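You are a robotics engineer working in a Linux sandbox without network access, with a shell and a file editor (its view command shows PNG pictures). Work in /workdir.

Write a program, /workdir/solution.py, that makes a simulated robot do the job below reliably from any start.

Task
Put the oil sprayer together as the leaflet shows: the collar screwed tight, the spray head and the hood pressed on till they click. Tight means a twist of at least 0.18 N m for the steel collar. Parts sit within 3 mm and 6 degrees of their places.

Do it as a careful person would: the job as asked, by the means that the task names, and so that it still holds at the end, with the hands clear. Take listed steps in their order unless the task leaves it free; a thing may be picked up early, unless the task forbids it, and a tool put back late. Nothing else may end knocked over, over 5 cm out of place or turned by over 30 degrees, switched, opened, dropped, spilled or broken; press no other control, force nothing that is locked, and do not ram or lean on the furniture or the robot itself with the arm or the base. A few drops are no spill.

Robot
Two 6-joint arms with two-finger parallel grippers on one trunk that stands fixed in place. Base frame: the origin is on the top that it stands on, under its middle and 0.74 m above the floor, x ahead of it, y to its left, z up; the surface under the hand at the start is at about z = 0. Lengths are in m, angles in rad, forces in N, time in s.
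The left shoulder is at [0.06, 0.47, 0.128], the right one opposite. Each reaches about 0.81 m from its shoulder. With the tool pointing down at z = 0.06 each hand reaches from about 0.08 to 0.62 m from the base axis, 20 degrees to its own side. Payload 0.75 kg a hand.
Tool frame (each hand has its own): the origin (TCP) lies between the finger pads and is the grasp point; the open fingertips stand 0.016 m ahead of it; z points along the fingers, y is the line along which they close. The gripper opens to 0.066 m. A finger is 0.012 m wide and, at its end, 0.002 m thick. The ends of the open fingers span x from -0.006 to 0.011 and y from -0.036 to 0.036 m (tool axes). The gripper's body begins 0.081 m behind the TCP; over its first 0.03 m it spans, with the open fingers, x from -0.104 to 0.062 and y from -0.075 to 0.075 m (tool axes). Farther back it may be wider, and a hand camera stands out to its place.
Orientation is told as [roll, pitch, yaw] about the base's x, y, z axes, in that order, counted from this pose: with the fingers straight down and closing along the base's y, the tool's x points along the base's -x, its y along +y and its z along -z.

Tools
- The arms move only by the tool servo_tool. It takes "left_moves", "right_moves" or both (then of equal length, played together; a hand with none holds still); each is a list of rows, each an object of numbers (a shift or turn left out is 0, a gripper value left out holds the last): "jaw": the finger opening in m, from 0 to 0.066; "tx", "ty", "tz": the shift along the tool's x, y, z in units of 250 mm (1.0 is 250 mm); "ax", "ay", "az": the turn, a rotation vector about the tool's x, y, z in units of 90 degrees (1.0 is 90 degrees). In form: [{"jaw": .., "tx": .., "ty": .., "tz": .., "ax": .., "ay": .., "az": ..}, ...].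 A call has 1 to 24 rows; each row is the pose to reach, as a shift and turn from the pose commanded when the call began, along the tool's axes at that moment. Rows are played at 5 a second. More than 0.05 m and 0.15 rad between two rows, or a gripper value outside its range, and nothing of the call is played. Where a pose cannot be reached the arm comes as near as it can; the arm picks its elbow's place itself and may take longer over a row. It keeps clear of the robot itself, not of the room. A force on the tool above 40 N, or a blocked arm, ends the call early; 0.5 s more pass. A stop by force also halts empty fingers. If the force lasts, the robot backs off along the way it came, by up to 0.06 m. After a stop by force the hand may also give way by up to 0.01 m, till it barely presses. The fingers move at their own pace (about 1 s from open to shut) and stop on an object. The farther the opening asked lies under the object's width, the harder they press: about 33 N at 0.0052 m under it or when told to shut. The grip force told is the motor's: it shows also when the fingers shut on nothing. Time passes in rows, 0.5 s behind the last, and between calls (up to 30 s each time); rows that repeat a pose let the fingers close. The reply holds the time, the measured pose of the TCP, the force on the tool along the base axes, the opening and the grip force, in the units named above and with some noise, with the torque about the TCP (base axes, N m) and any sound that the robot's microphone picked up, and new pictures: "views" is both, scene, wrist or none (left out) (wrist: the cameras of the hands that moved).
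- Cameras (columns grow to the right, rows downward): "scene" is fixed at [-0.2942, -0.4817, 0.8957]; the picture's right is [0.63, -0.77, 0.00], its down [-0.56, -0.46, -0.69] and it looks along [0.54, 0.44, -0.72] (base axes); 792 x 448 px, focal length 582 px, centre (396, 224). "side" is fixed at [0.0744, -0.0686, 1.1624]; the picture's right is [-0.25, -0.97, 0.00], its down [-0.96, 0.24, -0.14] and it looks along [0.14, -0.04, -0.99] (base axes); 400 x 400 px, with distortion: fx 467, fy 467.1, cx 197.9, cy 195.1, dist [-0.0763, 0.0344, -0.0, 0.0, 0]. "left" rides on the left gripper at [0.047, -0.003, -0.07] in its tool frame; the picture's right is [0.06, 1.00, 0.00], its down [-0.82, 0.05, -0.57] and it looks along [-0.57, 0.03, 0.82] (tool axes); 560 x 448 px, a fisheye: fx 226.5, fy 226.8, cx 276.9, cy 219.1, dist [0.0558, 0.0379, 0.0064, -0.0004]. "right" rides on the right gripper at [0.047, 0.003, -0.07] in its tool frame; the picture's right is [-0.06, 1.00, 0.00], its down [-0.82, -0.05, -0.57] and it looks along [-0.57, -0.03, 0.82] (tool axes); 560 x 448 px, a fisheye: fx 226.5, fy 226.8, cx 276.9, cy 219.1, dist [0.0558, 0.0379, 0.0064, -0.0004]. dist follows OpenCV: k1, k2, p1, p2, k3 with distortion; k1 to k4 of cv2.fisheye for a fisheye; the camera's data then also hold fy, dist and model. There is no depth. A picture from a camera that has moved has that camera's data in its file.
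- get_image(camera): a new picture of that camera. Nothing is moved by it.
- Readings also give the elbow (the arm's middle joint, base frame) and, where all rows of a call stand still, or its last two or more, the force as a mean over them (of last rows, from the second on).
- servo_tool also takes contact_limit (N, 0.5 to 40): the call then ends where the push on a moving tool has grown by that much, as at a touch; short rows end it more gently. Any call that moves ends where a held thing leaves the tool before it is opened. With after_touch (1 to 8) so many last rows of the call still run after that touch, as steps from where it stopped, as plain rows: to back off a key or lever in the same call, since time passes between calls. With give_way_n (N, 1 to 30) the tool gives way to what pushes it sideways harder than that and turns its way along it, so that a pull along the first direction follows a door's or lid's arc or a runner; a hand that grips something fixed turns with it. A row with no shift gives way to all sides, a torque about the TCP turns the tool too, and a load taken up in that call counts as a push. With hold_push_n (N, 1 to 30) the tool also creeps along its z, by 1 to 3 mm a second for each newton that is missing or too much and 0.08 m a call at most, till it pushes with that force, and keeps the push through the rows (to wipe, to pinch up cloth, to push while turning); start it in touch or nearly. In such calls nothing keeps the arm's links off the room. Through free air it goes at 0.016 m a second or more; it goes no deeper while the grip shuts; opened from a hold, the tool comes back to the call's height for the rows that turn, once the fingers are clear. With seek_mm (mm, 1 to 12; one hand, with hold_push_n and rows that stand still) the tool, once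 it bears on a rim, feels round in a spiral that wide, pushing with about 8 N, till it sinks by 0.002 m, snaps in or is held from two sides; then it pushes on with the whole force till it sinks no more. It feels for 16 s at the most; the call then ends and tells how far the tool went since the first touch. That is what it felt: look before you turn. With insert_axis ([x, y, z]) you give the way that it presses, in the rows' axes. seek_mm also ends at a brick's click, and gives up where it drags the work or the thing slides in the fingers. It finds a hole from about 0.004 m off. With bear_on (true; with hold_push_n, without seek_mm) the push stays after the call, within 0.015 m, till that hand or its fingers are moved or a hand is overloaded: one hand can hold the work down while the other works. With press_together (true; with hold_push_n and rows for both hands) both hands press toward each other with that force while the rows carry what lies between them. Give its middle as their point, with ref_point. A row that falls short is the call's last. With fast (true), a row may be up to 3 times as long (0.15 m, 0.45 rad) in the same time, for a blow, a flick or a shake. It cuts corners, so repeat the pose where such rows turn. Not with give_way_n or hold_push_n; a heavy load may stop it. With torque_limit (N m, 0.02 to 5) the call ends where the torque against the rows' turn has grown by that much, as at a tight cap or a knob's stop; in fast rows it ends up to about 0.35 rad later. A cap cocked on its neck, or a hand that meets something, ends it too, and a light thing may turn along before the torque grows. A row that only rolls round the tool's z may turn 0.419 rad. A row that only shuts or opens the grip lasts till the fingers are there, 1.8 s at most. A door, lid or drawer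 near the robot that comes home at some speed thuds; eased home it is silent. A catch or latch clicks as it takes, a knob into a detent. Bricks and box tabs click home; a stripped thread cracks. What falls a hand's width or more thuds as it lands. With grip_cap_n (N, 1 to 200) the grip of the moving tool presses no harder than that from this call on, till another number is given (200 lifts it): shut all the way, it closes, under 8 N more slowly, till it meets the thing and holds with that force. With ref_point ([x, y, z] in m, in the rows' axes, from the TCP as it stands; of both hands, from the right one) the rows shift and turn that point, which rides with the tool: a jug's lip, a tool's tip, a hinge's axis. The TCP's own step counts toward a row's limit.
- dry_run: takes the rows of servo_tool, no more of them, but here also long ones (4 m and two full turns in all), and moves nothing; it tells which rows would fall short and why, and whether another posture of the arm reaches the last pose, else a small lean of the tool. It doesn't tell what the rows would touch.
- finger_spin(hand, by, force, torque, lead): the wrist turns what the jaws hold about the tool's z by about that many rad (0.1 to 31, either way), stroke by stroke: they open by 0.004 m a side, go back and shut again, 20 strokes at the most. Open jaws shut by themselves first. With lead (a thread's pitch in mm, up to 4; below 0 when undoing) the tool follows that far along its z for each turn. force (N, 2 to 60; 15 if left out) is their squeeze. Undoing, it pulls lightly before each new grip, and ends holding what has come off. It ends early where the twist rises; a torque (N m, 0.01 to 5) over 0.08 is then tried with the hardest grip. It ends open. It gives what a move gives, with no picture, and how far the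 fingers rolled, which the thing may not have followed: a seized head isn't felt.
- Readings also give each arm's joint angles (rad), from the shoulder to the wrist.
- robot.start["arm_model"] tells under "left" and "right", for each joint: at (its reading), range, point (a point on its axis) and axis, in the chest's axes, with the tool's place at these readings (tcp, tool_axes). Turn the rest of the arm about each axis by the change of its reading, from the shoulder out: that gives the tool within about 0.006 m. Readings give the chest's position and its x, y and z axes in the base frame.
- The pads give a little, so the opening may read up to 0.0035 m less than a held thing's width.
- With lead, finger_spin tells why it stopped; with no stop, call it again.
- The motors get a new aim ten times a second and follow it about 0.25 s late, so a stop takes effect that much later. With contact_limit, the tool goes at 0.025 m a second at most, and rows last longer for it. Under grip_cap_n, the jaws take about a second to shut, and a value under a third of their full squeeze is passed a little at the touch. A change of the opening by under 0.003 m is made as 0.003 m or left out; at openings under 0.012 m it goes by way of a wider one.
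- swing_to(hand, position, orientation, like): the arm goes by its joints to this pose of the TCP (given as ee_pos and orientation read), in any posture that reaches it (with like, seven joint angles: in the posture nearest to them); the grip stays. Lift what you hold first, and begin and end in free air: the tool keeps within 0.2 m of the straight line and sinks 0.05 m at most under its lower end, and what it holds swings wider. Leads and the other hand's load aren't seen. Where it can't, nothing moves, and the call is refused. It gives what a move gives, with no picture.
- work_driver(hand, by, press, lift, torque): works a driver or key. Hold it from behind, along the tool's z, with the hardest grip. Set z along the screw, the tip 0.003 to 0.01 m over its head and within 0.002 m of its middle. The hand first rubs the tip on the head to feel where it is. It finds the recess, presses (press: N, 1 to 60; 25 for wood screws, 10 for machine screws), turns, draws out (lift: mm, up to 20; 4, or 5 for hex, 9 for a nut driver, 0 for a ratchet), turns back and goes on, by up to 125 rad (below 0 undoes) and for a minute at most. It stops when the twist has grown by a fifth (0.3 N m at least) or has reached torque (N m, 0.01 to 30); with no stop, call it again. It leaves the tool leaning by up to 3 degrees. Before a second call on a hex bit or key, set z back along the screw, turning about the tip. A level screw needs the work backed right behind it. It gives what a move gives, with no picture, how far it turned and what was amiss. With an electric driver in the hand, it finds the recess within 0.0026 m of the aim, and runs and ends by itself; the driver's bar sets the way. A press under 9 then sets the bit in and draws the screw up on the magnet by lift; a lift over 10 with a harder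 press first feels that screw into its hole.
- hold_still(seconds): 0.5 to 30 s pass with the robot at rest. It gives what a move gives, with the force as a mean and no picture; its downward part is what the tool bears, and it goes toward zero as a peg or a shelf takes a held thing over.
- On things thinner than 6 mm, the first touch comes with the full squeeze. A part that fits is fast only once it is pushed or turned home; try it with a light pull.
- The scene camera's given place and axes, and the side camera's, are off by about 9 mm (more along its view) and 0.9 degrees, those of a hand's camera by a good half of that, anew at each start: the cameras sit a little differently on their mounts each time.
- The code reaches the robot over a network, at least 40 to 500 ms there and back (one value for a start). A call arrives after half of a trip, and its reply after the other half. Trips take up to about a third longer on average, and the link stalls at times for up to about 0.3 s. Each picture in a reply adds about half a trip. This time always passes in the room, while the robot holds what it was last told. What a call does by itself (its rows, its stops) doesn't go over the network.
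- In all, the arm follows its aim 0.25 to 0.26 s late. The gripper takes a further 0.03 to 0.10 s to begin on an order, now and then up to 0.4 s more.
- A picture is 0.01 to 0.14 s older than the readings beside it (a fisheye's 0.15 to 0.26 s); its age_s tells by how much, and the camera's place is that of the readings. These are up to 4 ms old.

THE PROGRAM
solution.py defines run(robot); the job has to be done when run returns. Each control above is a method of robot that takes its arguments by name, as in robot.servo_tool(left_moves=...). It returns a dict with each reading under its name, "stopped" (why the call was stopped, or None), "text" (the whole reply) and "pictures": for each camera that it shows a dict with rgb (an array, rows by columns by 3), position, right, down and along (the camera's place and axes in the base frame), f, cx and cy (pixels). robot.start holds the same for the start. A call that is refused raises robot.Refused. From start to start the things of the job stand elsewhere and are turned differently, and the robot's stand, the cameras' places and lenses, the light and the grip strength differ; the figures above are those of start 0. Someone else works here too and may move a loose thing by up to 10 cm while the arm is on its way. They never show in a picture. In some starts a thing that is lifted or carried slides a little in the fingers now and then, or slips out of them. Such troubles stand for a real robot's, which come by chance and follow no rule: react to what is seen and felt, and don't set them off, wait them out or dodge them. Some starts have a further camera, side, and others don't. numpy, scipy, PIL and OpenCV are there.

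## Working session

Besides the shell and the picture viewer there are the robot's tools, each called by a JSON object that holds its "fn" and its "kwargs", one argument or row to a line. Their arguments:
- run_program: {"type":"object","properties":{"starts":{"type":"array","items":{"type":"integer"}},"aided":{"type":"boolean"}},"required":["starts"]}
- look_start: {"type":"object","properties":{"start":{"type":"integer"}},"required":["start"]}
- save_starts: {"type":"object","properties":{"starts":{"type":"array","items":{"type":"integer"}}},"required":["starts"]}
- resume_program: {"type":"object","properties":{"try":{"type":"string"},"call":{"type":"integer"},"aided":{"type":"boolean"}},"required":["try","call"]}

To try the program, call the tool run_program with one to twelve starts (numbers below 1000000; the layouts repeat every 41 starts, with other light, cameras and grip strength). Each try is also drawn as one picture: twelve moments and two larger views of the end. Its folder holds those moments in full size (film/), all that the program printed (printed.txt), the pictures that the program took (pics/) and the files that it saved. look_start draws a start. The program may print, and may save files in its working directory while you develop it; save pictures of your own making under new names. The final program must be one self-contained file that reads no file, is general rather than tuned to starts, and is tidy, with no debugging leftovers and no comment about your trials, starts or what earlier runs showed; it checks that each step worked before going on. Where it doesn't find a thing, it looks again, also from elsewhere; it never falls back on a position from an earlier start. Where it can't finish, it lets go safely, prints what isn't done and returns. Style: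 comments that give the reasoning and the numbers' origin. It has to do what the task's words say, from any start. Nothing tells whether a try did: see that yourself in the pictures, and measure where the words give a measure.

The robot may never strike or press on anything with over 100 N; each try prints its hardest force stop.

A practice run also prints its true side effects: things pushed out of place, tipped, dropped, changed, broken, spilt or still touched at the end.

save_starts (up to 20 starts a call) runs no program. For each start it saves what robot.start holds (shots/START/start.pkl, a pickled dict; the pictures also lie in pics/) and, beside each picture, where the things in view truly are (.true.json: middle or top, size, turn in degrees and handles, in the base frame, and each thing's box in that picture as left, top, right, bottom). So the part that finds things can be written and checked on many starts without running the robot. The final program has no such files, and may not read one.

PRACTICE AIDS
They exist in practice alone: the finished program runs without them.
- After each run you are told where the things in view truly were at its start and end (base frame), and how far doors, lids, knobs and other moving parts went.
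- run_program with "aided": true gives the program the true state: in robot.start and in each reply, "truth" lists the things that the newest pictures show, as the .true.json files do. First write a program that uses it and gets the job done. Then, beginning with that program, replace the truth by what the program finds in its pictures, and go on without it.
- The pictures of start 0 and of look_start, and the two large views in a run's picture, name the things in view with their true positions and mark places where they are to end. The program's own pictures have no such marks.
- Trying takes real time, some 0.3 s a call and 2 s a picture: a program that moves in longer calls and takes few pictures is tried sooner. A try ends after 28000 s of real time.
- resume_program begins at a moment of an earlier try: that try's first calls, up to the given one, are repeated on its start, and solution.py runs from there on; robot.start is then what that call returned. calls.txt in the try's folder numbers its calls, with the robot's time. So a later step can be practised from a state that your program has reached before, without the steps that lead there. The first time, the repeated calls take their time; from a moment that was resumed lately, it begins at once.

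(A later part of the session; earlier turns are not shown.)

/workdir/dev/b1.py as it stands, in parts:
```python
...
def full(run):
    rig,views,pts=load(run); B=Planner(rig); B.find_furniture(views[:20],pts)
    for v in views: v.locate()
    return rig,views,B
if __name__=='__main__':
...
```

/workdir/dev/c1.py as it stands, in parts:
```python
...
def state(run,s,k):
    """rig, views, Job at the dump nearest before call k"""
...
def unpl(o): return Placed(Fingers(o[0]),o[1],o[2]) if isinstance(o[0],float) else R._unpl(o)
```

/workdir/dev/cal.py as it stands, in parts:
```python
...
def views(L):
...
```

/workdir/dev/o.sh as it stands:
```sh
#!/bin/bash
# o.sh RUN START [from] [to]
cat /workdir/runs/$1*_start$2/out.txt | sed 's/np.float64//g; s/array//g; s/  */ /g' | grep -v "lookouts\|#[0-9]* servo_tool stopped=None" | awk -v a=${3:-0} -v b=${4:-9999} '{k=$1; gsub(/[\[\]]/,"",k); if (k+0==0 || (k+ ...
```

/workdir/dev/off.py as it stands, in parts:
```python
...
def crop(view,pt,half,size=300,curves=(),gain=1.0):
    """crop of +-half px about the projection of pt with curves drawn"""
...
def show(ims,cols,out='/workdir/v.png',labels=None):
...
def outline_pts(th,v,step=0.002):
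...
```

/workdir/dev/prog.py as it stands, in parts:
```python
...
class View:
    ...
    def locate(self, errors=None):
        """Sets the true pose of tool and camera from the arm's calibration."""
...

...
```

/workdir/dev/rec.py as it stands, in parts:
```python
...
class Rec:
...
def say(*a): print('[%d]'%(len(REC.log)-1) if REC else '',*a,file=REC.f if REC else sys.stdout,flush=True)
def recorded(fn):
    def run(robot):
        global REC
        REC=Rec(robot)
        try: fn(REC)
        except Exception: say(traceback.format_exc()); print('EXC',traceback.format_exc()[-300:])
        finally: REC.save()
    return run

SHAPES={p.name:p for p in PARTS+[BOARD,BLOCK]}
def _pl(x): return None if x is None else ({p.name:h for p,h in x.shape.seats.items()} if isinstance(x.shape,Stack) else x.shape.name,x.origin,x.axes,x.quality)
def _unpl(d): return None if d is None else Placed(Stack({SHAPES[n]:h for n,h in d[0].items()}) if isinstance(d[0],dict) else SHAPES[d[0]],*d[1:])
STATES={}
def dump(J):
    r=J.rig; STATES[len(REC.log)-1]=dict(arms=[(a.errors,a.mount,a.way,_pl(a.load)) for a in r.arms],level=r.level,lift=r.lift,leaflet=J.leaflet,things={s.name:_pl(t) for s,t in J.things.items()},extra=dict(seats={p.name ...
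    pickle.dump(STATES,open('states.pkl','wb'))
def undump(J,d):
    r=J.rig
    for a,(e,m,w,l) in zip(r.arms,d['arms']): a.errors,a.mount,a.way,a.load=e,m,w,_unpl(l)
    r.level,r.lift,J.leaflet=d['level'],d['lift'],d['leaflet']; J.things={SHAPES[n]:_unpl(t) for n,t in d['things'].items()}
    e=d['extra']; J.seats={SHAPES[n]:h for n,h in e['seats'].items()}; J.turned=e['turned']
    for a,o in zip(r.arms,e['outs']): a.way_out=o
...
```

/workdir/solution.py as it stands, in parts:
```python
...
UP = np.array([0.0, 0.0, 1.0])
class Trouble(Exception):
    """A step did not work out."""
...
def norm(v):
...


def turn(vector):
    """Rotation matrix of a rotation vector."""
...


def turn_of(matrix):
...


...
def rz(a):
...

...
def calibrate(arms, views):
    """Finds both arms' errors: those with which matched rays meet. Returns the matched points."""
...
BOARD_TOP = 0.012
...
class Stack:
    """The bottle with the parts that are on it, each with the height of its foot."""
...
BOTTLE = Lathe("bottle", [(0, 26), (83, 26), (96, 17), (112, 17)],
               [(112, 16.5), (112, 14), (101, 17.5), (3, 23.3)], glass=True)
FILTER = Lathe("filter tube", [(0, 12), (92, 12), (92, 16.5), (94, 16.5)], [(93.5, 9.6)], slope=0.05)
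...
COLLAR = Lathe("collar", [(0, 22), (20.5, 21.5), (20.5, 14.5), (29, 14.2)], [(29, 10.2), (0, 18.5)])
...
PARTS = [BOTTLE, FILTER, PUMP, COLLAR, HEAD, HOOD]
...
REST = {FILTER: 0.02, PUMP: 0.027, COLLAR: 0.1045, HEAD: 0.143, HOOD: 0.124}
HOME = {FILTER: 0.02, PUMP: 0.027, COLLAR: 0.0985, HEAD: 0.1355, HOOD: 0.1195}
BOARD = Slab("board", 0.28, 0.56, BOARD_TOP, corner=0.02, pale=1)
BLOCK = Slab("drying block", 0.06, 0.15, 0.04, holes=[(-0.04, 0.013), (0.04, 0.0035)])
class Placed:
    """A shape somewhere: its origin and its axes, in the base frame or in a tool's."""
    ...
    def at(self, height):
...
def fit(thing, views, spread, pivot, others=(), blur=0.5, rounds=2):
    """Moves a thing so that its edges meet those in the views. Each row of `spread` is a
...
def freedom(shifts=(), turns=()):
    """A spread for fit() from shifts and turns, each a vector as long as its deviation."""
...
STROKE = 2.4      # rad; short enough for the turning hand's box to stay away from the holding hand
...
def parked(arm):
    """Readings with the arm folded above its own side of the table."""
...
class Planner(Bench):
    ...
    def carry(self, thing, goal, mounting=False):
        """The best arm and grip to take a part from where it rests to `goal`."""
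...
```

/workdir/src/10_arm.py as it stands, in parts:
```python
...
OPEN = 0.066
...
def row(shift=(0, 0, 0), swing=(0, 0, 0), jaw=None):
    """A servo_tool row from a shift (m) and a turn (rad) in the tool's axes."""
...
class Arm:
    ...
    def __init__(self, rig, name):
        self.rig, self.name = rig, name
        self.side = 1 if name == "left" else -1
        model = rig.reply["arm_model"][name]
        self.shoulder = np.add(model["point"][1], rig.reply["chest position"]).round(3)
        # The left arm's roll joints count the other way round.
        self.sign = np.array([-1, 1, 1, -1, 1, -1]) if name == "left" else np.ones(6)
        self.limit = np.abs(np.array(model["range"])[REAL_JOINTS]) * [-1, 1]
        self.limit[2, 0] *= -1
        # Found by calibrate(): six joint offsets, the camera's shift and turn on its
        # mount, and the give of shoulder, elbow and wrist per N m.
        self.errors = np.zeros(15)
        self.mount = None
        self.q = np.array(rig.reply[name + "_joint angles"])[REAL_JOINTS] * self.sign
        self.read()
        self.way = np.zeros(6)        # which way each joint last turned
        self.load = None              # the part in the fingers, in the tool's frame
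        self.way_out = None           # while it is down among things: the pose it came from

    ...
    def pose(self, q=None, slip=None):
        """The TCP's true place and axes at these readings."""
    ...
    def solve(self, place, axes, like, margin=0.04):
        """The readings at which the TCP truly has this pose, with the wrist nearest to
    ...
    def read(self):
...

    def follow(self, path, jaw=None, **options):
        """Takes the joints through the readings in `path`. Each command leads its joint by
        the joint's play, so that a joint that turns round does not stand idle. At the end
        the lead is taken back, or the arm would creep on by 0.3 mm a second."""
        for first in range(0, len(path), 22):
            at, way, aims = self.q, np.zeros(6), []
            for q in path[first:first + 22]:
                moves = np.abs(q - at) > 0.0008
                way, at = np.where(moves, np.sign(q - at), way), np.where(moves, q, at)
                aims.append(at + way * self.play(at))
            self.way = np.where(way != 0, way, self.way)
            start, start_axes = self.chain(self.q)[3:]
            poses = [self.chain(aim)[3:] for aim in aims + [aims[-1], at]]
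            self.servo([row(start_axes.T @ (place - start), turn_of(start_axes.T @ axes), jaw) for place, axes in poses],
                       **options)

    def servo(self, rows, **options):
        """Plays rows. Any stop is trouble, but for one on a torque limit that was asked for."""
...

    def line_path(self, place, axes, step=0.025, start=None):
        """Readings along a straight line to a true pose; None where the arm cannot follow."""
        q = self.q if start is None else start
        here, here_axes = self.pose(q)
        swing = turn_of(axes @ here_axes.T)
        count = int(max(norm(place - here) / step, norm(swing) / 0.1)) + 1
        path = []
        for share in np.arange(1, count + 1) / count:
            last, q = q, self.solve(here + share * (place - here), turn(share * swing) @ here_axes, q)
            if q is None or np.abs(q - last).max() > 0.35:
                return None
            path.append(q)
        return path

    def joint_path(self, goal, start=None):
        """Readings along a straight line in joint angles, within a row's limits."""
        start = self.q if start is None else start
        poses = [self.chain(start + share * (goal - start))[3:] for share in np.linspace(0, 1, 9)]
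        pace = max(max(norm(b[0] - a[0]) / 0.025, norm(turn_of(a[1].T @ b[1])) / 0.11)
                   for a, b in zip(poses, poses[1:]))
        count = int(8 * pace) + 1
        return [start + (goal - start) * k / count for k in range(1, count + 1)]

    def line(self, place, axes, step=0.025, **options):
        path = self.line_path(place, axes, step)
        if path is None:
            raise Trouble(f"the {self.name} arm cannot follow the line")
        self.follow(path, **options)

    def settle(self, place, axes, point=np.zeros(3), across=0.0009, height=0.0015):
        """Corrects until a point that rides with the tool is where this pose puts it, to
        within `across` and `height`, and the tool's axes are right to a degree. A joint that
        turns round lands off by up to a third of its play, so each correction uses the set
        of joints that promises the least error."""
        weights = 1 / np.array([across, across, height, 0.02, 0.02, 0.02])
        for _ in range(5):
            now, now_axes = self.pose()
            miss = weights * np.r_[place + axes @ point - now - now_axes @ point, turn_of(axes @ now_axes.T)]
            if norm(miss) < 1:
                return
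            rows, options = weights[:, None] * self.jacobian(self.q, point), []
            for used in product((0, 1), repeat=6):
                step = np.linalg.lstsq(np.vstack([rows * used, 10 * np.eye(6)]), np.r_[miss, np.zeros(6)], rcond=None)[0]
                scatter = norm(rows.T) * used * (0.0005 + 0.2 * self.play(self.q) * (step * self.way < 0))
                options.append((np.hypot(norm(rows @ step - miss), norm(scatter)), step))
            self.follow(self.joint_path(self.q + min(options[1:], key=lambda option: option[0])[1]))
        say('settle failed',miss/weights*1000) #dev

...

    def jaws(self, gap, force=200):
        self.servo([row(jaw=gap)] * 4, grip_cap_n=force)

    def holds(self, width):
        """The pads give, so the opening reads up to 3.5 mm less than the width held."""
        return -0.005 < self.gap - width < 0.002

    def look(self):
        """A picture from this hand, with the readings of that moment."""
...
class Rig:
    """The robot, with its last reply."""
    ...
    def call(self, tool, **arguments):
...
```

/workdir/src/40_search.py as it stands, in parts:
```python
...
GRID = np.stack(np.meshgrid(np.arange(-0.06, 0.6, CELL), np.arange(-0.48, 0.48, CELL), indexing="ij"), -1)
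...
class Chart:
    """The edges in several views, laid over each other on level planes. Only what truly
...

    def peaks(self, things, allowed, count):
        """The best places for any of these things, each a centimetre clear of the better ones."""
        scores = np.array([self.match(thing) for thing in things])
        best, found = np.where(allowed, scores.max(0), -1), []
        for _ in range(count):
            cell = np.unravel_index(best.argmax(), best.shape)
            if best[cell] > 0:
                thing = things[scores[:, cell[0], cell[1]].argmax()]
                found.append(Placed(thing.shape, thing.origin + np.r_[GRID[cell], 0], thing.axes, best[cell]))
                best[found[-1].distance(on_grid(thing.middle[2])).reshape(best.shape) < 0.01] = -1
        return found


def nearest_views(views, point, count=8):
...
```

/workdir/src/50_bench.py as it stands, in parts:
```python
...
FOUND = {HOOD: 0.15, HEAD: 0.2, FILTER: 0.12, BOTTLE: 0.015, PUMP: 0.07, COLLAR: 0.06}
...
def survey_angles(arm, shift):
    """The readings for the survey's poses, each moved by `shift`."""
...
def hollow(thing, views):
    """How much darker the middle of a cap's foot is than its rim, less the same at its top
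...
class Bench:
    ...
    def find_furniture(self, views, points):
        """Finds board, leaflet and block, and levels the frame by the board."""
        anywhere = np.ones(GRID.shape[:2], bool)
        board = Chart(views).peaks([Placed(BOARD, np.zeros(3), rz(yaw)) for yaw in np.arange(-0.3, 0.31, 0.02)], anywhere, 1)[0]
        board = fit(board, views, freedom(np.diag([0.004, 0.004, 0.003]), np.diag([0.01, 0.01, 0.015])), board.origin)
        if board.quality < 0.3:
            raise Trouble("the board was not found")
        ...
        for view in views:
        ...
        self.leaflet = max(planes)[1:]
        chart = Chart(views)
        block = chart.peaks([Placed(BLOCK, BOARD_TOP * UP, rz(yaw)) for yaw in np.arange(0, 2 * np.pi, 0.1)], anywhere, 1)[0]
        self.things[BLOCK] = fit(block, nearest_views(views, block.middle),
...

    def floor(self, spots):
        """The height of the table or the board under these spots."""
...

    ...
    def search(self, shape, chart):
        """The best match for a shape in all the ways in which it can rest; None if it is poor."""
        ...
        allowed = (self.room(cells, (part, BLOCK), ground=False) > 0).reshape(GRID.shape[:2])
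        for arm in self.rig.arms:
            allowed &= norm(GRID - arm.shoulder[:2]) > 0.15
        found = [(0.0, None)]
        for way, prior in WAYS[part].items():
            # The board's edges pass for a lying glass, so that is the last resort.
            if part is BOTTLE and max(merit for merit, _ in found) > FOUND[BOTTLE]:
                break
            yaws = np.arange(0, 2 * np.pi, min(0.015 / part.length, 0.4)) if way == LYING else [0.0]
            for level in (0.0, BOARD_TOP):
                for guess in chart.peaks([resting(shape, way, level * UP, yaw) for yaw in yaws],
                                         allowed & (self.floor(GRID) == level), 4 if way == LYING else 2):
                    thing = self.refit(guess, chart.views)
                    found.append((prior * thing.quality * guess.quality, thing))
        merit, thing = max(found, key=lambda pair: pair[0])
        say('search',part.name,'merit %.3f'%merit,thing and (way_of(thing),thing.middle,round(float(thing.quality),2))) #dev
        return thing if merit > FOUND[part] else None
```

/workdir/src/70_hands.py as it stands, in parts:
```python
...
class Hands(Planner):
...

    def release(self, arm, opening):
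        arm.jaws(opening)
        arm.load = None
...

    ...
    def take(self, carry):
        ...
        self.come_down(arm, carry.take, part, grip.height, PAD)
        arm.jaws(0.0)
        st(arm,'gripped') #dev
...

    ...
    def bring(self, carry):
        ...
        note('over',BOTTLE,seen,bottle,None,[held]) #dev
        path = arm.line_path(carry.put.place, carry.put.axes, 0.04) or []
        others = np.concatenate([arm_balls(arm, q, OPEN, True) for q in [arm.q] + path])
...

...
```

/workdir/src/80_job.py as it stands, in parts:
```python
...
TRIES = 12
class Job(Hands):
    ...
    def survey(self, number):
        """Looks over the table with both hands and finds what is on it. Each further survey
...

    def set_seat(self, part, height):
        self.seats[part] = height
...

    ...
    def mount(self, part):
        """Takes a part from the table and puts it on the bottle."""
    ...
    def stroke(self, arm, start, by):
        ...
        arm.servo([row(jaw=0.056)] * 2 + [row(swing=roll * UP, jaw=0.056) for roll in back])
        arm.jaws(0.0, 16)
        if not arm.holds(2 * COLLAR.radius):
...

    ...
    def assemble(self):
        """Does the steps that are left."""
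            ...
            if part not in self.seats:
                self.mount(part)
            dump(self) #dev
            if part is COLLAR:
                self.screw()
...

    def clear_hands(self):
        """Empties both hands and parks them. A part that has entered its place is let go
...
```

```bash
cd /workdir && python3 - <<'E'
p='src/10_arm.py'; t=open(p).read()
old=t[t.index("    def line_path"):t.index("    def joint_path")]
t=t.replace(old,'''    def line_path(self, place, axes, step=0.025):
        """Readings along a straight line to a true pose."""
        here, here_axes = self.pose()
        swing = turn_of(axes @ here_axes.T)
        count = int(max(norm(place - here) / step, norm(swing) / 0.1)) + 1
        path = [self.q]
        for share in np.arange(1, count + 1) / count:
            q = self.solve(here + share * (place - here), turn(share * swing) @ here_axes, path[-1])
            if q is None or np.abs(q - path[-1]).max() > 0.35:
                raise Trouble(f"the {self.name} arm cannot follow the line")
            path.append(q)
        return path[1:]

''')
old=t[t.index("    def line(self"):t.index("    def settle")]
t=t.replace(old,'''    def line(self, place, axes, step):
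        """Goes straight to a true pose, by `step` a row."""
        self.follow(self.line_path(place, axes, step))

''')
old=t[t.index("    def jaws"):t.index("    def holds")]
t=t.replace(old,'''    def open(self, gap=None):
        """Opens the jaws; as far as the last time, if no gap is given."""
        self.opening = gap or self.opening
        self.servo([row(jaw=self.opening)] * 4, grip_cap_n=200)

    def shut(self, force=200):
        self.servo([row(jaw=0.0)] * 4, grip_cap_n=force)

''')
t=t.replace("        self.load = None              # the part","        self.opening = OPEN\n        self.load = None              # the part")
t=t.replace("def follow(self, path, jaw=None, **options):","def follow(self, path):")
t=t.replace("""turn_of(start_axes.T @ axes), jaw) for place, axes in poses],
                       **options)""","turn_of(start_axes.T @ axes)) for place, axes in poses])")
open(p,'w').write(t)
import re
for p in ('src/70_hands.py','src/80_job.py'):
    t=open(p).read()
    t=t.replace("arm.line_path(carry.put.place, carry.put.axes, 0.04) or []","arm.line_path(carry.put.place, carry.put.axes, 0.02)")
    t=t.replace("def release(self, arm, opening):\n        arm.jaws(opening)","def release(self, arm):\n        arm.open()")
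    t=t.replace(".jaws(0.0, 16)",".shut(16)").replace(".jaws(0.0)",".shut()").replace(".jaws(",".open(")
    t=re.sub(r"self\.release\((arm|holder), .*\)\n",r"self.release(\1)\n",t)
    open(p,'w').write(t)
p='src/50_bench.py'; t=open(p).read()
t=t.replace('"""Finds board, leaflet and block, and levels the frame by the board."""','"""Finds board and leaflet, and levels the frame by the board."""')
t=t.replace("        anywhere = np.ones(GRID.shape[:2], bool)\n","")
t=t.replace("np.arange(-0.3, 0.31, 0.02)], anywhere, 1)[0]","np.arange(-0.3, 0.31, 0.02)])[0]")
old=t[t.index("        chart = Chart(views)\n        block"):t.index("    def floor")]
t=t.replace(old,'''
    def find_block(self, chart):
        block = chart.peaks([Placed(BLOCK, BOARD_TOP * UP, rz(yaw)) for yaw in np.arange(0, 2 * np.pi, 0.1)])[0]
        return fit(block, nearest_views(chart.views, block.middle),
                   freedom(np.diag([0.004, 0.004, 0.001]), [0.06 * UP]), block.origin)

''')
open(p,'w').write(t)
p='src/40_search.py'; t=open(p).read()
t=t.replace("def peaks(self, things, allowed, count):","def peaks(self, things, allowed=True, count=1):")
open(p,'w').write(t)
p='src/80_job.py'; t=open(p).read()
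old=t[t.index("        for arm in self.rig.arms:\n            arm.follow(arm.joint_path(parked(arm)), OPEN)"):t.index("    def set_seat")]
t=t.replace(old,'''        for arm in self.rig.arms:
            arm.open(OPEN)
            arm.follow(arm.joint_path(parked(arm)))
        for arm in self.rig.arms:
            for q in survey_angles(arm, shift):
                arm.follow(arm.joint_path(q))
                views.append(arm.look())
            arm.follow(arm.joint_path(parked(arm)))
        if BOARD not in self.things:
            self.views += views
            self.find_furniture(self.views, calibrate(self.rig.arms, self.views))
        chart = Chart(views)
        self.things = {BOARD: self.things[BOARD], BLOCK: self.find_block(chart)}
        # A part that only rested on the bottle may have come off.
        part = next(iter(self.todo), None)
        if not (part is COLLAR and self.turned > STROKE):
            self.seats.pop(part, None)
        for shape in FOUND:
            thing = shape not in self.seats and self.search(Stack(self.seats) if shape is BOTTLE else shape, chart)
            if thing:
                self.things[shape] = thing
        # One that is not on the table may have fallen into its place. The filter tube's dark
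        # bore would show there; any other is noted as not quite home, and is felt for later.
        if self.carried and BOTTLE in self.things and part not in (None, *self.things, *self.seats):
            if part is not FILTER:
                self.set_seat(part, REST[part] + 0.001)
            elif hollow(Placed(FILTER, self.things[BOTTLE].at(HOME[FILTER]), np.eye(3)), views) < -3:
                self.set_seat(part, HOME[part])
        for shape in PARTS:
            if shape not in (*self.things, *self.seats):
                raise Trouble(f"the {shape.name} was not found")

''')
t=t.replace('''                self.mount(part)
            dump''','''                self.mount(part)
                self.turned = 0.0
            dump''')
old=t[t.index("def run(robot)"):]
t=t.replace(old,'''def run(robot):
    job, done = Job(Rig(robot)), False
    for number in range(TRIES):
        try:
            if number:
                job.clear_hands()
            # The last two tries only serve to let go safely.
            if not done and number < TRIES - 2:
                job.survey(number)
                dump(job) #dev
                job.assemble()
                done = True
                job.clear_hands()
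            break
        except Trouble as trouble:
            say('TROUBLE',trouble); dump(job) #dev
            print(f"Trouble: {trouble}.")
    left = ", ".join(part.name for part in job.todo) or "the last check"
    print("The oil sprayer is put together." if done else f"Not done: {left}.")
''')
open(p,'w').write(t)
p='dev/b1.py'; t=open(p).read()
t=t.replace("    return rig,views,B","    B.things[BLOCK]=B.find_block(Chart(views[:20]))\n    return rig,views,B",1)
open(p,'w').write(t)
E
python3 build.py dev/rec.py dev/main.py; python3 -m pyflakes solution.py 2>&1 | head; sed -n '/def mount/,/def snap_on/p;/def clear_hands/,$p' src/80_job.py
```

```text
python3.13: No module named pyflakes
    def mount(self, part):
        """Takes a part from the table and puts it on the bottle."""
        carry = self.mounting(self.things[part])
        for _ in range(3):
            cost, first = self.detour(part) if carry.cost > 6 else (np.inf, None)
            if cost < carry.cost:
                self.move(first)
                carry = self.mounting(self.things[part])
        if carry.cost == np.inf:
            raise Trouble(f"the {part.name} cannot be taken where it is")
        arm = carry.arm
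        say('mount',part.name,'cost %.1f'%carry.cost,arm.name,carry.grip.height,carry.held.axis) #dev
        self.take(carry)
        lookouts = self.bring(carry)
        for _ in range(4):
            self.rig.heard = ""
            if self.line_up(arm, lookouts) and self.lower(arm, REST[part] + carry.grip.drop):
                home = part in (HEAD, HOOD) and self.snap_on(arm)
                if self.foot(arm) < ENTRY[part] - 0.002 or home:
                    break
            arm.line(*arm.way_out, 0.006)
        else:
            raise Trouble(f"the {part.name} does not go in")
        self.still_holds(arm)
        self.set_seat(part, HOME[part] if home else REST[part])
        self.release(arm)
        if self.sight(self.rig.other(arm))[2] < SEEN:
            raise Trouble(f"the bottle is not seen with the {part.name} on it")

    def snap_on(self, arm):
    def clear_hands(self):
        """Empties both hands and parks them. A part that has entered its place is let go
        there; any other is put back where it was taken."""
        for arm in sorted(self.rig.arms, key=lambda arm: -arm.pose()[0][2]):
            part = arm.load and arm.holds(self.carried.grip.width) and arm.load.shape.part
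            if part and part not in self.seats and not (arm.way_out and self.entered(arm)):
                self.withdraw(arm)
                self.park(self.rig.other(arm))
                self.set_down(arm, self.carried.take)
            elif arm.way_out or arm.load:
                self.release(arm)
            self.park(arm)

    def entered(self, arm):
        part = arm.load.shape
        return part in ENTRY and self.foot(arm) < ENTRY[part] - 0.006 and self.off_axis(arm) < 0.005


def run(robot):
    job, done = Job(Rig(robot)), False
    for number in range(TRIES):
        try:
            if number:
                job.clear_hands()
            # The last two tries only serve to let go safely.
            if not done and number < TRIES - 2:
                job.survey(number)
                dump(job) #dev
                job.assemble()
                done = True
                job.clear_hands()
            break
        except Trouble as trouble:
            say('TROUBLE',trouble); dump(job) #dev
            print(f"Trouble: {trouble}.")
    left = ", ".join(part.name for part in job.todo) or "the last check"
    print("The oil sprayer is put together." if done else f"Not done: {left}.")
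```

{"fn": "run_program", "kwargs": {
  "starts": [106,107,108,109,110,111,112,113,114,115,116,117]
}}

```text
start 106: the program ran to its end; ended at 676 s after 271 calls; force stops 0; side effects: none; picture: runs/023_start106/film.png
truly, at the start (base frame, m): glass sprayer bottle middle [0.27, -0.139, 0.068], turned -10.0 degrees; steel filter tube middle [0.338, -0.09, 0.059], turned 47.0 degrees; white spray pump middle [0.359, 0.187, 0.023], turned 38.0 degrees; steel collar middle [0.341, -0.2, 0.027], turned 2.0 degrees; green spray head middle [0.182, -0.129, 0.022], turned -157.0 degrees; pale green hood middle [0.345, -0.28, 0.032], turned 25.0 degrees; drying block middle [0.308, 0.115, 0.032], turned -90.0 degrees; small maple board middle [0.308, -0.05, 0.006], turned -90.0 degrees; oil sprayer leaflet middle [0.565, -0.056, 0.133], turned -89.0 degrees
truly, at the end (base frame, m): glass sprayer bottle middle [0.21, -0.012, 0.068], turned -9.0 degrees; steel filter tube middle [0.209, -0.012, 0.079], turned 18.0 degrees; white spray pump middle [0.209, -0.012, 0.098], turned -72.0 degrees; steel collar middle [0.21, -0.012, 0.125], turned -61.0 degrees; green spray head middle [0.209, -0.012, 0.157], turned -57.0 degrees; pale green hood middle [0.21, -0.012, 0.152], turned 10.0 degrees; drying block middle [0.308, 0.115, 0.032], turned -90.0 degrees; small maple board middle [0.308, -0.05, 0.006], turned -90.0 degrees
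The oil sprayer is put together.

start 107: the program ran to its end; ended at 1433 s after 472 calls; force stops 0; side effects: none; picture: runs/023_start107/film.png
truly, at the start (base frame, m): glass sprayer bottle middle [0.215, -0.097, 0.068], turned 100.0 degrees; steel filter tube middle [0.335, 0.203, 0.059], turned -30.0 degrees; white spray pump middle [0.326, 0.156, 0.023], turned -33.0 degrees; steel collar middle [0.35, 0.072, 0.027], turned -146.0 degrees; green spray head middle [0.131, -0.089, 0.022], turned 63.0 degrees; pale green hood middle [0.326, -0.201, 0.032], turned -147.0 degrees; drying block middle [0.258, 0.165, 0.032], turned -90.0 degrees; small maple board middle [0.258, 0.0, 0.006], turned -90.0 degrees; oil sprayer leaflet middle [0.524, -0.036, 0.133], turned -92.0 degrees
truly, at the end (base frame, m): glass sprayer bottle middle [0.249, -0.007, 0.068], turned 99.0 degrees; steel filter tube middle [0.249, -0.007, 0.079], turned -81.0 degrees; white spray pump middle [0.249, -0.006, 0.098], turned 152.0 degrees; steel collar middle [0.249, -0.007, 0.125], turned -56.0 degrees; green spray head middle [0.085, -0.239, 0.01], turned 68.0 degrees; pale green hood middle [0.249, -0.007, 0.152], turned -132.0 degrees; drying block middle [0.258, 0.165, 0.032], turned -90.0 degrees
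Trouble: the bottle is not seen with the pump on it.
Trouble: the collar does not go in.
Trouble: the hood is not where it was.
The oil sprayer is put together.

start 108: the program ran to its end; ended at 859 s after 334 calls; force stops 0; side effects: none; picture: runs/023_start108/film.png
truly, at the start (base frame, m): glass sprayer bottle middle [0.316, -0.149, 0.068], turned -148.0 degrees; steel filter tube middle [0.443, 0.021, 0.059], turned 158.0 degrees; white spray pump middle [0.35, -0.072, 0.023], turned -57.0 degrees; steel collar middle [0.449, -0.152, 0.027], turned -172.0 degrees; green spray head middle [0.293, 0.028, 0.022], turned -164.0 degrees; pale green hood middle [0.414, -0.056, 0.032], turned -162.0 degrees; drying block middle [0.35, 0.095, 0.032], turned -90.0 degrees; small maple board middle [0.351, -0.07, 0.006], turned -90.0 degrees; oil sprayer leaflet middle [0.62, -0.019, 0.133], turned -92.0 degrees
truly, at the end (base frame, m): glass sprayer bottle middle [0.249, -0.05, 0.068], turned -148.0 degrees; steel filter tube middle [0.249, -0.051, 0.079], turned 122.0 degrees; white spray pump middle [0.249, -0.05, 0.098], turned 162.0 degrees; steel collar middle [0.249, -0.05, 0.125], turned 99.0 degrees; green spray head middle [0.249, -0.051, 0.157], turned -97.0 degrees; pale green hood middle [0.249, -0.05, 0.152], turned 136.0 degrees; drying block middle [0.35, 0.095, 0.032], turned -90.0 degrees; small maple board middle [0.352, -0.07, 0.006], turned -90.0 degrees
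Trouble: the bottle is not seen with the filter tube on it.
The oil sprayer is put together.

start 109: the program ran to its end; ended at 881 s after 309 calls; force stops 0; side effects: none; picture: runs/023_start109/film.png
truly, at the start (base frame, m): glass sprayer bottle middle [0.318, 0.0, 0.068], turned -90.0 degrees; steel filter tube middle [0.462, -0.064, 0.059], turned 58.0 degrees; white spray pump middle [0.338, -0.102, 0.023], turned -12.0 degrees; steel collar middle [0.397, -0.031, 0.027], turned 110.0 degrees; green spray head middle [0.204, -0.125, 0.01], turned -89.0 degrees; pale green hood middle [0.465, -0.194, 0.032], turned 151.0 degrees; small maple board middle [0.358, 0.0, 0.006], turned -90.0 degrees; drying block middle [0.358, 0.165, 0.032], turned -90.0 degrees; oil sprayer leaflet middle [0.618, 0.046, 0.133], turned -89.0 degrees
truly, at the end (base frame, m): glass sprayer bottle middle [0.261, -0.004, 0.068], turned -90.0 degrees; steel filter tube middle [0.261, -0.004, 0.079], turned 72.0 degrees; white spray pump middle [0.262, -0.004, 0.098], turned 161.0 degrees; steel collar middle [0.261, -0.004, 0.125], turned 40.0 degrees; green spray head middle [0.262, -0.004, 0.157], turned 151.0 degrees; pale green hood middle [0.261, -0.004, 0.152], turned 180.0 degrees; drying block middle [0.358, 0.165, 0.032], turned -90.0 degrees
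Trouble: the hood is not where it was.
The oil sprayer is put together.

start 110: the program ran to its end; ended at 830 s after 282 calls; force stops 0; side effects: none; picture: runs/023_start110/film.png
truly, at the start (base frame, m): glass sprayer bottle middle [0.218, 0.0, 0.068], turned -90.0 degrees; steel filter tube middle [0.333, 0.144, 0.059], turned -105.0 degrees; white spray pump middle [0.381, 0.039, 0.024], turned 11.0 degrees; steel collar middle [0.346, -0.057, 0.027], turned -152.0 degrees; green spray head middle [0.074, -0.141, 0.01], turned 141.0 degrees; pale green hood middle [0.237, -0.126, 0.032], turned 119.0 degrees; drying block middle [0.258, 0.165, 0.032], turned -90.0 degrees; small maple board middle [0.258, 0.0, 0.006], turned -90.0 degrees; oil sprayer leaflet middle [0.513, 0.0, 0.133], turned -90.0 degrees
truly, at the end (base frame, m): glass sprayer bottle middle [0.219, 0.0, 0.068], turned -90.0 degrees; steel filter tube middle [0.22, -0.001, 0.079], turned -150.0 degrees; white spray pump middle [0.22, 0.0, 0.098], turned 159.0 degrees; steel collar middle [0.219, 0.0, 0.125], turned -148.0 degrees; green spray head middle [0.22, 0.0, 0.158], turned -57.0 degrees; pale green hood middle [0.219, 0.0, 0.152], turned -136.0 degrees; drying block middle [0.258, 0.165, 0.032], turned -90.0 degrees
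The oil sprayer is put together.

start 111: the program ran to its end; ended at 821 s after 313 calls; force stops 0; side effects: none; picture: runs/023_start111/film.png
truly, at the start (base frame, m): glass sprayer bottle middle [0.215, -0.161, 0.068], turned 122.0 degrees; steel filter tube middle [0.363, 0.003, 0.059], turned -90.0 degrees; white spray pump middle [0.298, -0.056, 0.023], turned -12.0 degrees; steel collar middle [0.357, -0.14, 0.027], turned -17.0 degrees; green spray head middle [0.159, -0.299, 0.022], turned -79.0 degrees; pale green hood middle [0.294, -0.197, 0.032], turned 94.0 degrees; small maple board middle [0.256, -0.069, 0.006], turned -90.0 degrees; oil sprayer leaflet middle [0.528, -0.073, 0.133], turned -90.0 degrees
truly, at the end (base frame, m): glass sprayer bottle middle [0.183, -0.029, 0.068], turned 85.0 degrees; steel filter tube middle [0.184, -0.029, 0.079], turned -105.0 degrees; white spray pump middle [0.183, -0.029, 0.098], turned -96.0 degrees; steel collar middle [0.183, -0.029, 0.125], turned -55.0 degrees; green spray head middle [0.183, -0.029, 0.157], turned -133.0 degrees; pale green hood middle [0.183, -0.029, 0.152], turned 78.0 degrees; drying block middle [0.255, 0.096, 0.032], turned -90.0 degrees; small maple board middle [0.256, -0.069, 0.006], turned -90.0 degrees
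Trouble: the right arm was stopped in row 5 (right hand): the held thing left the tool.
The oil sprayer is put together.

start 112: the program ran to its end; ended at 742 s after 306 calls; force stops 0; side effects: none; picture: runs/023_start112/film.png
truly, at the start (base frame, m): glass sprayer bottle middle [0.313, -0.228, 0.068], turned 73.0 degrees; steel filter tube middle [0.403, -0.038, 0.059], turned 39.0 degrees; white spray pump middle [0.339, 0.046, 0.023], turned 88.0 degrees; steel collar middle [0.445, 0.094, 0.027], turned -173.0 degrees; green spray head middle [0.227, 0.095, 0.022], turned 102.0 degrees; pale green hood middle [0.361, -0.151, 0.032], turned -109.0 degrees; drying block middle [0.335, 0.135, 0.032], turned -87.0 degrees; small maple board middle [0.343, -0.03, 0.006], turned -87.0 degrees; oil sprayer leaflet middle [0.619, 0.043, 0.133], turned -93.0 degrees
truly, at the end (base frame, m): glass sprayer bottle middle [0.249, -0.01, 0.068], turned 86.0 degrees; steel filter tube middle [0.25, -0.009, 0.079], turned 33.0 degrees; steel collar middle [0.249, -0.01, 0.125], turned -34.0 degrees; green spray head middle [0.249, -0.009, 0.157], turned 86.0 degrees; pale green hood middle [0.246, -0.005, 0.159], turned -114.0 degrees; drying block middle [0.335, 0.135, 0.032], turned -87.0 degrees
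Trouble: the bottle is not seen with the hood on it.
The oil sprayer is put together.

start 113: the program did not end by itself; ended at 111 s after 48 calls; force stops 0; side effects: none; picture: runs/023_start113/film.png
truly, at the start (base frame, m): glass sprayer bottle middle [0.216, -0.083, 0.068], turned -89.0 degrees; steel filter tube middle [0.364, 0.057, 0.059], turned 178.0 degrees; white spray pump middle [0.324, -0.016, 0.023], turned 180.0 degrees; steel collar middle [0.293, -0.105, 0.027], turned -172.0 degrees; green spray head middle [0.199, -0.289, 0.022], turned 112.0 degrees; pale green hood middle [0.288, -0.177, 0.032], turned -164.0 degrees; oil sprayer leaflet middle [0.528, -0.181, 0.133], turned -92.0 degrees
truly, at the end (base frame, m): glass sprayer bottle middle [0.216, -0.083, 0.068], turned -89.0 degrees; steel filter tube middle [0.364, 0.057, 0.059], turned 178.0 degrees; white spray pump middle [0.324, -0.016, 0.023], turned 180.0 degrees; steel collar middle [0.293, -0.105, 0.027], turned -172.0 degrees; green spray head middle [0.199, -0.289, 0.022], turned 112.0 degrees; pale green hood middle [0.288, -0.177, 0.032], turned -164.0 degrees; drying block middle [0.253, 0.082, 0.032], turned -89.0 degrees; oil sprayer leaflet middle [0.528, -0.181, 0.133], turned -92.0 degrees; small maple board middle [0.256, -0.083, 0.006], turned -89.0 degrees

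start 114: the program ran to its end; ended at 1298 s after 561 calls; force stops 0; side effects: none; picture: runs/023_start114/film.png
truly, at the start (base frame, m): glass sprayer bottle middle [0.261, 0.101, 0.068], turned 94.0 degrees; steel filter tube middle [0.349, 0.235, 0.059], turned 157.0 degrees; white spray pump middle [0.388, 0.113, 0.024], turned -162.0 degrees; steel collar middle [0.399, -0.03, 0.027], turned -166.0 degrees; green spray head middle [0.203, -0.126, 0.022], turned -21.0 degrees; pale green hood middle [0.366, -0.148, 0.032], turned -165.0 degrees; drying block middle [0.288, 0.219, 0.032], turned -89.0 degrees; small maple board middle [0.292, 0.055, 0.006], turned -89.0 degrees; oil sprayer leaflet middle [0.581, 0.048, 0.133], turned -90.0 degrees
truly, at the end (base frame, m): glass sprayer bottle middle [0.201, 0.022, 0.068], turned 155.0 degrees; steel filter tube middle [0.202, 0.022, 0.079], turned 125.0 degrees; white spray pump middle [0.2, 0.022, 0.099], turned 28.0 degrees; steel collar middle [0.198, 0.024, 0.138], turned -78.0 degrees; green spray head middle [0.203, -0.126, 0.022], turned -21.0 degrees; pale green hood middle [0.366, -0.148, 0.032], turned -165.0 degrees; drying block middle [0.288, 0.219, 0.032], turned -89.0 degrees; small maple board middle [0.292, 0.055, 0.006], turned -89.0 degrees
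Trouble: the bottle is not seen with the collar on it.
Trouble: there is no place to work on the bottle.
Trouble: there is no place to work on the bottle.
Trouble: there is no place to work on the bottle.
Trouble: the bottle is not where it was.
Trouble: there is no place to work on the bottle.
Trouble: there is no place to work on the bottle.
Trouble: the bottle is not where it was.
Trouble: the bottle is not where it was.
Trouble: there is no place to work on the bottle.
Not done: collar, spray head, hood.

start 115: the program ran to its end; ended at 684 s after 244 calls; force stops 0; side effects: none; picture: runs/023_start115/film.png
truly, at the start (base frame, m): glass sprayer bottle middle [0.168, 0.05, 0.068], turned -90.0 degrees; steel filter tube middle [0.234, 0.115, 0.059], turned 154.0 degrees; white spray pump middle [0.245, -0.009, 0.023], turned -35.0 degrees; steel collar middle [0.32, 0.058, 0.027], turned -167.0 degrees; green spray head middle [0.09, 0.061, 0.022], turned -103.0 degrees; pale green hood middle [0.295, -0.133, 0.032], turned 42.0 degrees; drying block middle [0.208, 0.215, 0.032], turned -90.0 degrees; oil sprayer leaflet middle [0.472, 0.042, 0.133], turned -93.0 degrees; small maple board middle [0.208, 0.05, 0.006], turned -90.0 degrees
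truly, at the end (base frame, m): glass sprayer bottle middle [0.171, 0.05, 0.068], turned -89.0 degrees; steel filter tube middle [0.171, 0.049, 0.079], turned -119.0 degrees; white spray pump middle [0.171, 0.049, 0.098], turned -112.0 degrees; steel collar middle [0.171, 0.05, 0.125], turned -39.0 degrees; green spray head middle [0.171, 0.049, 0.157], turned 142.0 degrees; pale green hood middle [0.171, 0.05, 0.152], turned 73.0 degrees; drying block middle [0.208, 0.215, 0.032], turned -90.0 degrees; small maple board middle [0.208, 0.05, 0.006], turned -90.0 degrees
The oil sprayer is put together.

start 116: the program ran to its end; ended at 1156 s after 412 calls; force stops 0; side effects: none; picture: runs/023_start116/film.png
truly, at the start (base frame, m): glass sprayer bottle middle [0.296, -0.344, 0.068], turned 19.0 degrees; steel filter tube middle [0.358, -0.044, 0.059], turned 81.0 degrees; white spray pump middle [0.368, 0.007, 0.023], turned -164.0 degrees; steel collar middle [0.316, -0.19, 0.027], turned -99.0 degrees; green spray head middle [0.169, 0.086, 0.022], turned 27.0 degrees; pale green hood middle [0.234, -0.275, 0.032], turned -100.0 degrees
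truly, at the end (base frame, m): glass sprayer bottle middle [0.173, -0.049, 0.068], turned 13.0 degrees; steel filter tube middle [0.173, -0.048, 0.079], turned 42.0 degrees; white spray pump middle [0.172, -0.048, 0.098], turned -56.0 degrees; steel collar middle [0.173, -0.049, 0.125], turned 121.0 degrees; green spray head middle [0.172, -0.048, 0.157], turned 7.0 degrees; pale green hood middle [0.173, -0.049, 0.152], turned -130.0 degrees; small maple board middle [0.258, -0.1, 0.006], turned -90.0 degrees; drying block middle [0.258, 0.065, 0.032], turned -90.0 degrees; oil sprayer leaflet middle [0.515, -0.101, 0.133], turned -91.0 degrees
Trouble: the filter tube has slipped.
Trouble: the collar is not where it was.
Trouble: the bottle is not seen with the spray head on it.
The oil sprayer is put together.

start 117: the program ran to its end; ended at 764 s after 265 calls; force stops 0; side effects: none; picture: runs/023_start117/film.png
truly, at the start (base frame, m): glass sprayer bottle middle [0.343, -0.288, 0.068], turned 153.0 degrees; steel filter tube middle [0.339, 0.057, 0.059], turned -161.0 degrees; white spray pump middle [0.341, 0.131, 0.023], turned 169.0 degrees; steel collar middle [0.283, -0.137, 0.027], turned 56.0 degrees; green spray head middle [0.172, -0.146, 0.022], turned -125.0 degrees; pale green hood middle [0.329, 0.001, 0.032], turned -88.0 degrees; oil sprayer leaflet middle [0.541, -0.074, 0.133], turned -90.0 degrees; drying block middle [0.285, 0.143, 0.032], turned -91.0 degrees
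truly, at the end (base frame, m): glass sprayer bottle middle [0.207, -0.019, 0.068], turned 132.0 degrees; steel filter tube middle [0.207, -0.02, 0.079], turned -168.0 degrees; white spray pump middle [0.207, -0.019, 0.098], turned -96.0 degrees; steel collar middle [0.207, -0.019, 0.125], turned 87.0 degrees; green spray head middle [0.207, -0.019, 0.158], turned 53.0 degrees; pale green hood middle [0.207, -0.019, 0.152], turned -29.0 degrees; drying block middle [0.285, 0.143, 0.032], turned -91.0 degrees; herb rub tin middle [0.038, 0.715, 0.012], turned -79.0 degrees
The oil sprayer is put together.
```

```bash
cd /workdir; cat runs/023_start113/out.txt | cut -c1-200 | tail -12; cat runs/023_start113/printed.txt; tail -3 runs/023_start113/calls.txt | cut -c1-200; ls runs/023_start113; echo; dev/o.sh 023 107 95 999 | grep -v "stroke\|twist\|search"
```

```text
[48] search hood merit 0.603 ('standing', array([ 0.2926, -0.1762,  0.0327]), 0.53)
[48] search spray head merit 0.599 ('standing', array([ 0.2023, -0.2884,  0.0214]), 0.45)
[48] search filter tube merit 0.656 ('standing', array([0.3679, 0.0578, 0.0603]), 0.49)
[48] search bottle merit 0.074 ('standing', array([ 0.22  , -0.0824,  0.0688]), 0.16)
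[48] search pump merit 0.286 ('lying', array([ 0.3282, -0.0155,  0.0239]), 0.39)
46 103.0 s servo_tool
47 108.8 s servo_tool
48 111.3 s servo_tool
calls.txt
film
film.png
out.txt
pics
printed.txt
solution.py

[99] down pump q 0.41 [-0.5 0.7 -1. ] tilt 2.0
[101] down pump q 0.37 [0. 0.1 0.4] tilt 0.2
[103] gripped left p [349. 189.6 42.4] gap 14.5
[107] over bottle q 0.16 [5.2 1.3 0. ] tilt 0.0
[110] sight bottle q 0.16 [-1.9 -0.4 1. ] tilt 0.0
[113] sight bottle q 0.12 [ 0.2 -0.3 2.7] tilt 0.0
[113] watch2 pump q 0.18 [ 2.7 4.7 -2.3] tilt 1.6
[118] sight bottle q 0.12 [ 0.4 -0.6 3. ] tilt 0.0
[118] watch1 pump q 0.13 [-0.1 0.3 -0.3] tilt 0.1
[118] off 1.0
[119] lower 0.106 [ 0.9 0.1 110.1] [ 7.8 -10.7 3.2]
[120] lower 0.038 [ 0.1 1.9 39.6] [ 2.1 -2.3 -0.7]
[121] lower 0.028 [ 0.4 -1.6 27.3] [ 5.9 -5.7 0. ]
[124] sight bottle q 0.09 [ 0.4 -0.6 1.2] tilt 0.0
[124] TROUBLE the bottle is not seen with the pump on it
[169] bottle [((7.9), None), ((11.6), ([ 0.2118, -0.0082])), ((11.6), ([0.2506, 0.0024])), ((12.3), ([0.1818, 0.0218])), ((12.7), ([0.2906, 0.0024]))]
[169] mount collar cost 2.1 left 0.0095 [-0.1736 0. -0.9848]
[173] down collar q 0.20 [-1.1 0.1 1.2] tilt 0.0
[175] down collar q 0.24 [-0.1 -0.3 -0.2] tilt 0.0
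[177] gripped left p [345.9 73.8 33.8] gap 42.2
[181] over bottle q 0.17 [ 0.6 -3. 0. ] tilt 0.0
[184] sight bottle q 0.18 [-0. -0. -1.3] tilt 0.0
[188] sight bottle q 0.16 [-1.3 0.8 -0.3] tilt 0.0
[188] watch2 collar q 0.19 [ 0. 0.2 -0.8] tilt 2.2
[190] sight bottle q 0.15 [-1. 0.7 0.1] tilt 0.0
[190] watch1 collar q 0.23 [-0.4 0.3 0.1] tilt 0.3
[190] off 0.6
[191] lower 0.136 [ 0.1 -0.9 135.5] [-1.7 5.5 -4.9]
[192] lower 0.114 [ -0.1 -0.1 114.2] [ 2.8 -9.5 3.4]
[193] lower 0.104 [ 0.3 -0.8 110.9] [-1.7 2.4 2.6]
[195] sight bottle q 0.19 [-1.3 0.9 -0.2] tilt 0.0
[199] sight bottle q 0.20 [ 0.3 0.2 -1.3] tilt 0.0
[199] watch2 collar q 0.11 [0.3 2.7 0.6] tilt 0.4
[205] settle failed [ 0.6662 -0.8586 2.3596 0.5977 -3.5502 -0.4446]
[206] sight bottle q 0.21 [ 0.3 0.2 -1.2] tilt 0.0
[206] watch1 collar q 0.12 [-0.5 -0.4 -0.4] tilt 0.3
[206] off 0.2
[207] lower 0.136 [ -1. 0.7 136. ] [-3.6 8.3 -5.3]
[208] lower 0.114 [ 0.5 -1.8 115.3] [-1.7 2.4 -2.6]
[209] lower 0.104 [ 0.5 -0.8 115.6] [ 3.3 -10.6 12.5]
[211] sight bottle q 0.19 [-0.3 -0.2 -1.3] tilt 0.0
[215] sight bottle q 0.16 [-1. 0.7 -0.2] tilt 0.0
[215] watch2 collar q 0.15 [0.9 0.5 1. ] tilt 0.7
[219] sight bottle q 0.16 [-1.4 0.9 0. ] tilt 0.0
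[219] watch1 collar q 0.14 [ 0.3 -0.2 0. ] tilt 0.0
[219] off 1.2
[220] lower 0.136 [ 0.2 -1.5 137.8] [ 1.5 -1.2 -0.7]
[221] lower 0.114 [ 0.1 0.8 114.1] [-2.7 7.2 -5.2]
[222] lower 0.104 [ 0.1 -0.7 111.3] [ 3.2 -5.3 8.1]
[224] sight bottle q 0.18 [-1.3 0.9 -0.1] tilt 0.0
[228] sight bottle q 0.19 [-0.3 -0.2 -1.3] tilt 0.0
[228] watch2 collar q 0.31 [ 2.5 2.6 -0.3] tilt 0.3
[230] sight bottle q 0.18 [-0.3 -0.2 -1.4] tilt 0.0
[230] watch1 collar q 0.33 [0.1 0.1 0.4] tilt 0.1
[230] off 0.7
[231] lower 0.136 [ -0.2 -0.1 136.1] [ 1.6 -2.7 0.1]
[232] lower 0.114 [ 0.2 -0.4 115.5] [ 2.6 -6.2 0.9]
[233] lower 0.104 [ 0.7 -2. 114.8] [ 4.3 -12. 11. ]
[234] TROUBLE the collar does not go in
[285] bottle [((7.7), None), ((11.4), ([ 0.2118, -0.0082])), ((11.4), ([0.2506, 0.0024])), ((12.1), ([0.1818, 0.0218])), ((12.5), ([0.2906, 0.0024]))]
[285] mount collar cost 1.9 left 0.0095 [-0.1736 0. -0.9848]
[289] down collar q 0.21 [-0.6 0.1 0.7] tilt 0.0
[291] down collar q 0.22 [-0.2 -0.5 -0.3] tilt 0.0
[294] gripped left p [347.8 72.4 36.3] gap 41.6
[298] over bottle q 0.16 [ 0.6 -3.8 0. ] tilt 0.0
[301] sight bottle q 0.18 [-0.3 -0.2 -1.6] tilt 0.0
[305] sight bottle q 0.17 [-1. 0.6 1.1] tilt 0.0
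[305] watch2 collar q 0.21 [ 0.2 2. -3.8] tilt 1.5
[307] sight bottle q 0.18 [-1. 0.6 -0.3] tilt 0.0
[307] watch1 collar q 0.25 [-0. 0. 1.4] tilt 0.1
[307] off 0.7
[308] lower 0.136 [ -0. -0.4 135.7] [-0.5 0.9 -2.5]
[309] lower 0.114 [ 0.7 0.7 112.9] [ 4.5 -13.2 2.2]
[310] lower 0.104 [ 0.2 0.2 104.6] [-1.1 4.6 -2.6]
[313] sight bottle q 0.19 [-0.7 0.5 2. ] tilt 0.0
[313] screw cost 3.0 left [ 0.2453 -0.008 0.0842] [ 0.3619 0.9308 -0.0508]
[320] holds right p [245.2 -8.5 82.1] gap 51.0
[323] down bottle q 0.15 [ 1.5 -1.4 1. ] tilt 0.0
[325] down bottle q 0.17 [-0. 0.1 0.7] tilt 0.0
[346] #346 servo_tool stopped=stopped in row 8 (left hand): the torque grew by the amount asked; the commanded pose is now the measured one {}
[357] mount spray head cost 1.9 right 0.0095 [ 0. 0. -1.]
[362] down spray head q 0.28 [ 1.3 0.8 -2.1] tilt 0.0
[364] down spray head q 0.30 [ 0.3 -0.4 -0.9] tilt 0.0
[367] gripped right p [135.5 -88.5 29.2] gap 19.7
[370] over bottle q 0.18 [0. 2.6 0. ] tilt 0.0
[373] sight bottle q 0.15 [ 0.3 -0.3 2.6] tilt 0.0
[377] sight bottle q 0.15 [0.8 0.9 2.5] tilt 0.0
[377] watch2 spray head q 0.19 [-4.2 -1.5 1.2] tilt 1.5
[383] settle failed [-0.2618 -0.5477 -1.8417 0.6278 -2.1877 -3.4989]
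[384] sight bottle q 0.15 [0.7 0.8 2.5] tilt 0.0
[384] watch1 spray head q 0.24 [-0.2 -0.3 1.9] tilt 0.2
[384] off 0.7
[385] lower 0.143 [ -0.3 -0.3 145. ] [-1.8 -5.6 -2.3]
[386] press 12 [ 0.1 0.6 142.6] [3.2 9.7 9.7]
[387] press 19 [ 0.4 -1. 136.2] [-3.1 -7.2 3.4]
[388] press 26 [ -0.6 0.1 132.4] [1.5 5.5 4.7]
[391] sight bottle q 0.14 [0.9 1.1 2.5] tilt 0.0
[391] mount hood cost 1.0 right 0.02 [-0.1736 0. -0.9848]
[396] down hood q 0.05 [-0.8 1.1 0.8] tilt 0.0
[396] TROUBLE the hood is not where it was
[437] bottle [((1.0), None), ((4.7), ([ 0.2018, -0.0218])), ((4.7), ([0.25 , 0.0025])), ((4.7), ([0.2013, 0.0222])), ((4.9), ([ 0.2906, -0.0024]))]
[437] mount hood cost 1.0 right 0.02 [-0.1736 0. -0.9848]
[440] down hood q 0.45 [-0.8 0.7 0. ] tilt 0.0
[442] down hood q 0.41 [-0.2 0.3 -0.3] tilt 0.0
[448] settle failed [ 0.1374 1.0028 0.0013 10.1439 -4.7674 -5.0437]
[449] gripped right p [ 325.1 -104.8 43.7] gap 36.3
[452] over bottle q 0.16 [0.6 2. 0. ] tilt 0.0
[455] sight bottle q 0.11 [ 0.4 -0.5 1.5] tilt 0.0
[459] sight bottle q 0.06 [ 1.4 0.8 -1.1] tilt 0.0
[459] watch2 hood q 0.24 [-1. -3.4 0.9] tilt 1.6
[462] sight bottle q 0.07 [1.1 0.6 1.2] tilt 0.0
[462] watch1 hood q 0.43 [-0. 0.1 -1. ] tilt 0.4
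[462] off 0.3
[463] lower 0.147 [ 0.3 1.1 148. ] [-0.8 -1.5 -1.6]
[464] lower 0.134 [ 0.1 -0.7 132.3] [ 1.1 -0.3 -1.8]
[465] lower 0.124 [ 0.2 0.4 126.2] [0.2 1.9 2.1]
[466] press 12 snap [ 0.4 -0.3 119.2] [ 0.4 -0.2 -1.2]
[469] sight bottle q 0.24 [0.9 0.5 2.7] tilt 0.0
[472] real time 2178
```

```bash
cd /workdir/dev; free -m; cat /sys/fs/cgroup/memory.max /sys/fs/cgroup/memory.events 2>/dev/null; cat > c3.py <<'E'
"""c3.py RUN START:call[,call] ... : draws the held part's fits noted at these calls, upright"""
from c1 import *
ims=[];lab=[]
for a in sys.argv[2:]:
    s,ks=a.split(':'); rig,views,J=state(sys.argv[1],s,999)
    for k in map(int,ks.split(',')):
        for kk,tag,name,seen,was,others,n in J.notes:
            if kk==k and tag.startswith('watch'):
                th=unpl(seen); b=unpl(others[1])
                for v in [v for v in views if v.k<=k][-max(n,1):]:
                    v.locate(); v.free
                    sg=[x for x in J.notes if x[0]==v.k and x[1]=='sight'][0]; v.centre=v.centre+sg[4][1]-sg[3][1]
                    ims.append(crop(v,th.origin,227*0.04/norm(v.centre-th.origin),390,[np.concatenate(outline_pts(th,v,0.003)),np.concatenate(outline_pts(b,v,0.003))],1.3)[::-1,::-1].copy()); lab.append(f'{s} {k} {tag} {name[:6]} {th.quality:.2f}')
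show(ims,4,labels=lab)
E
python3 c3.py 023 107:188,199,228,377
```

```text
               total        used        free      shared  buff/cache   available
Mem:            3984         364        3509          13         338        3620
Swap:              0           0           0
```

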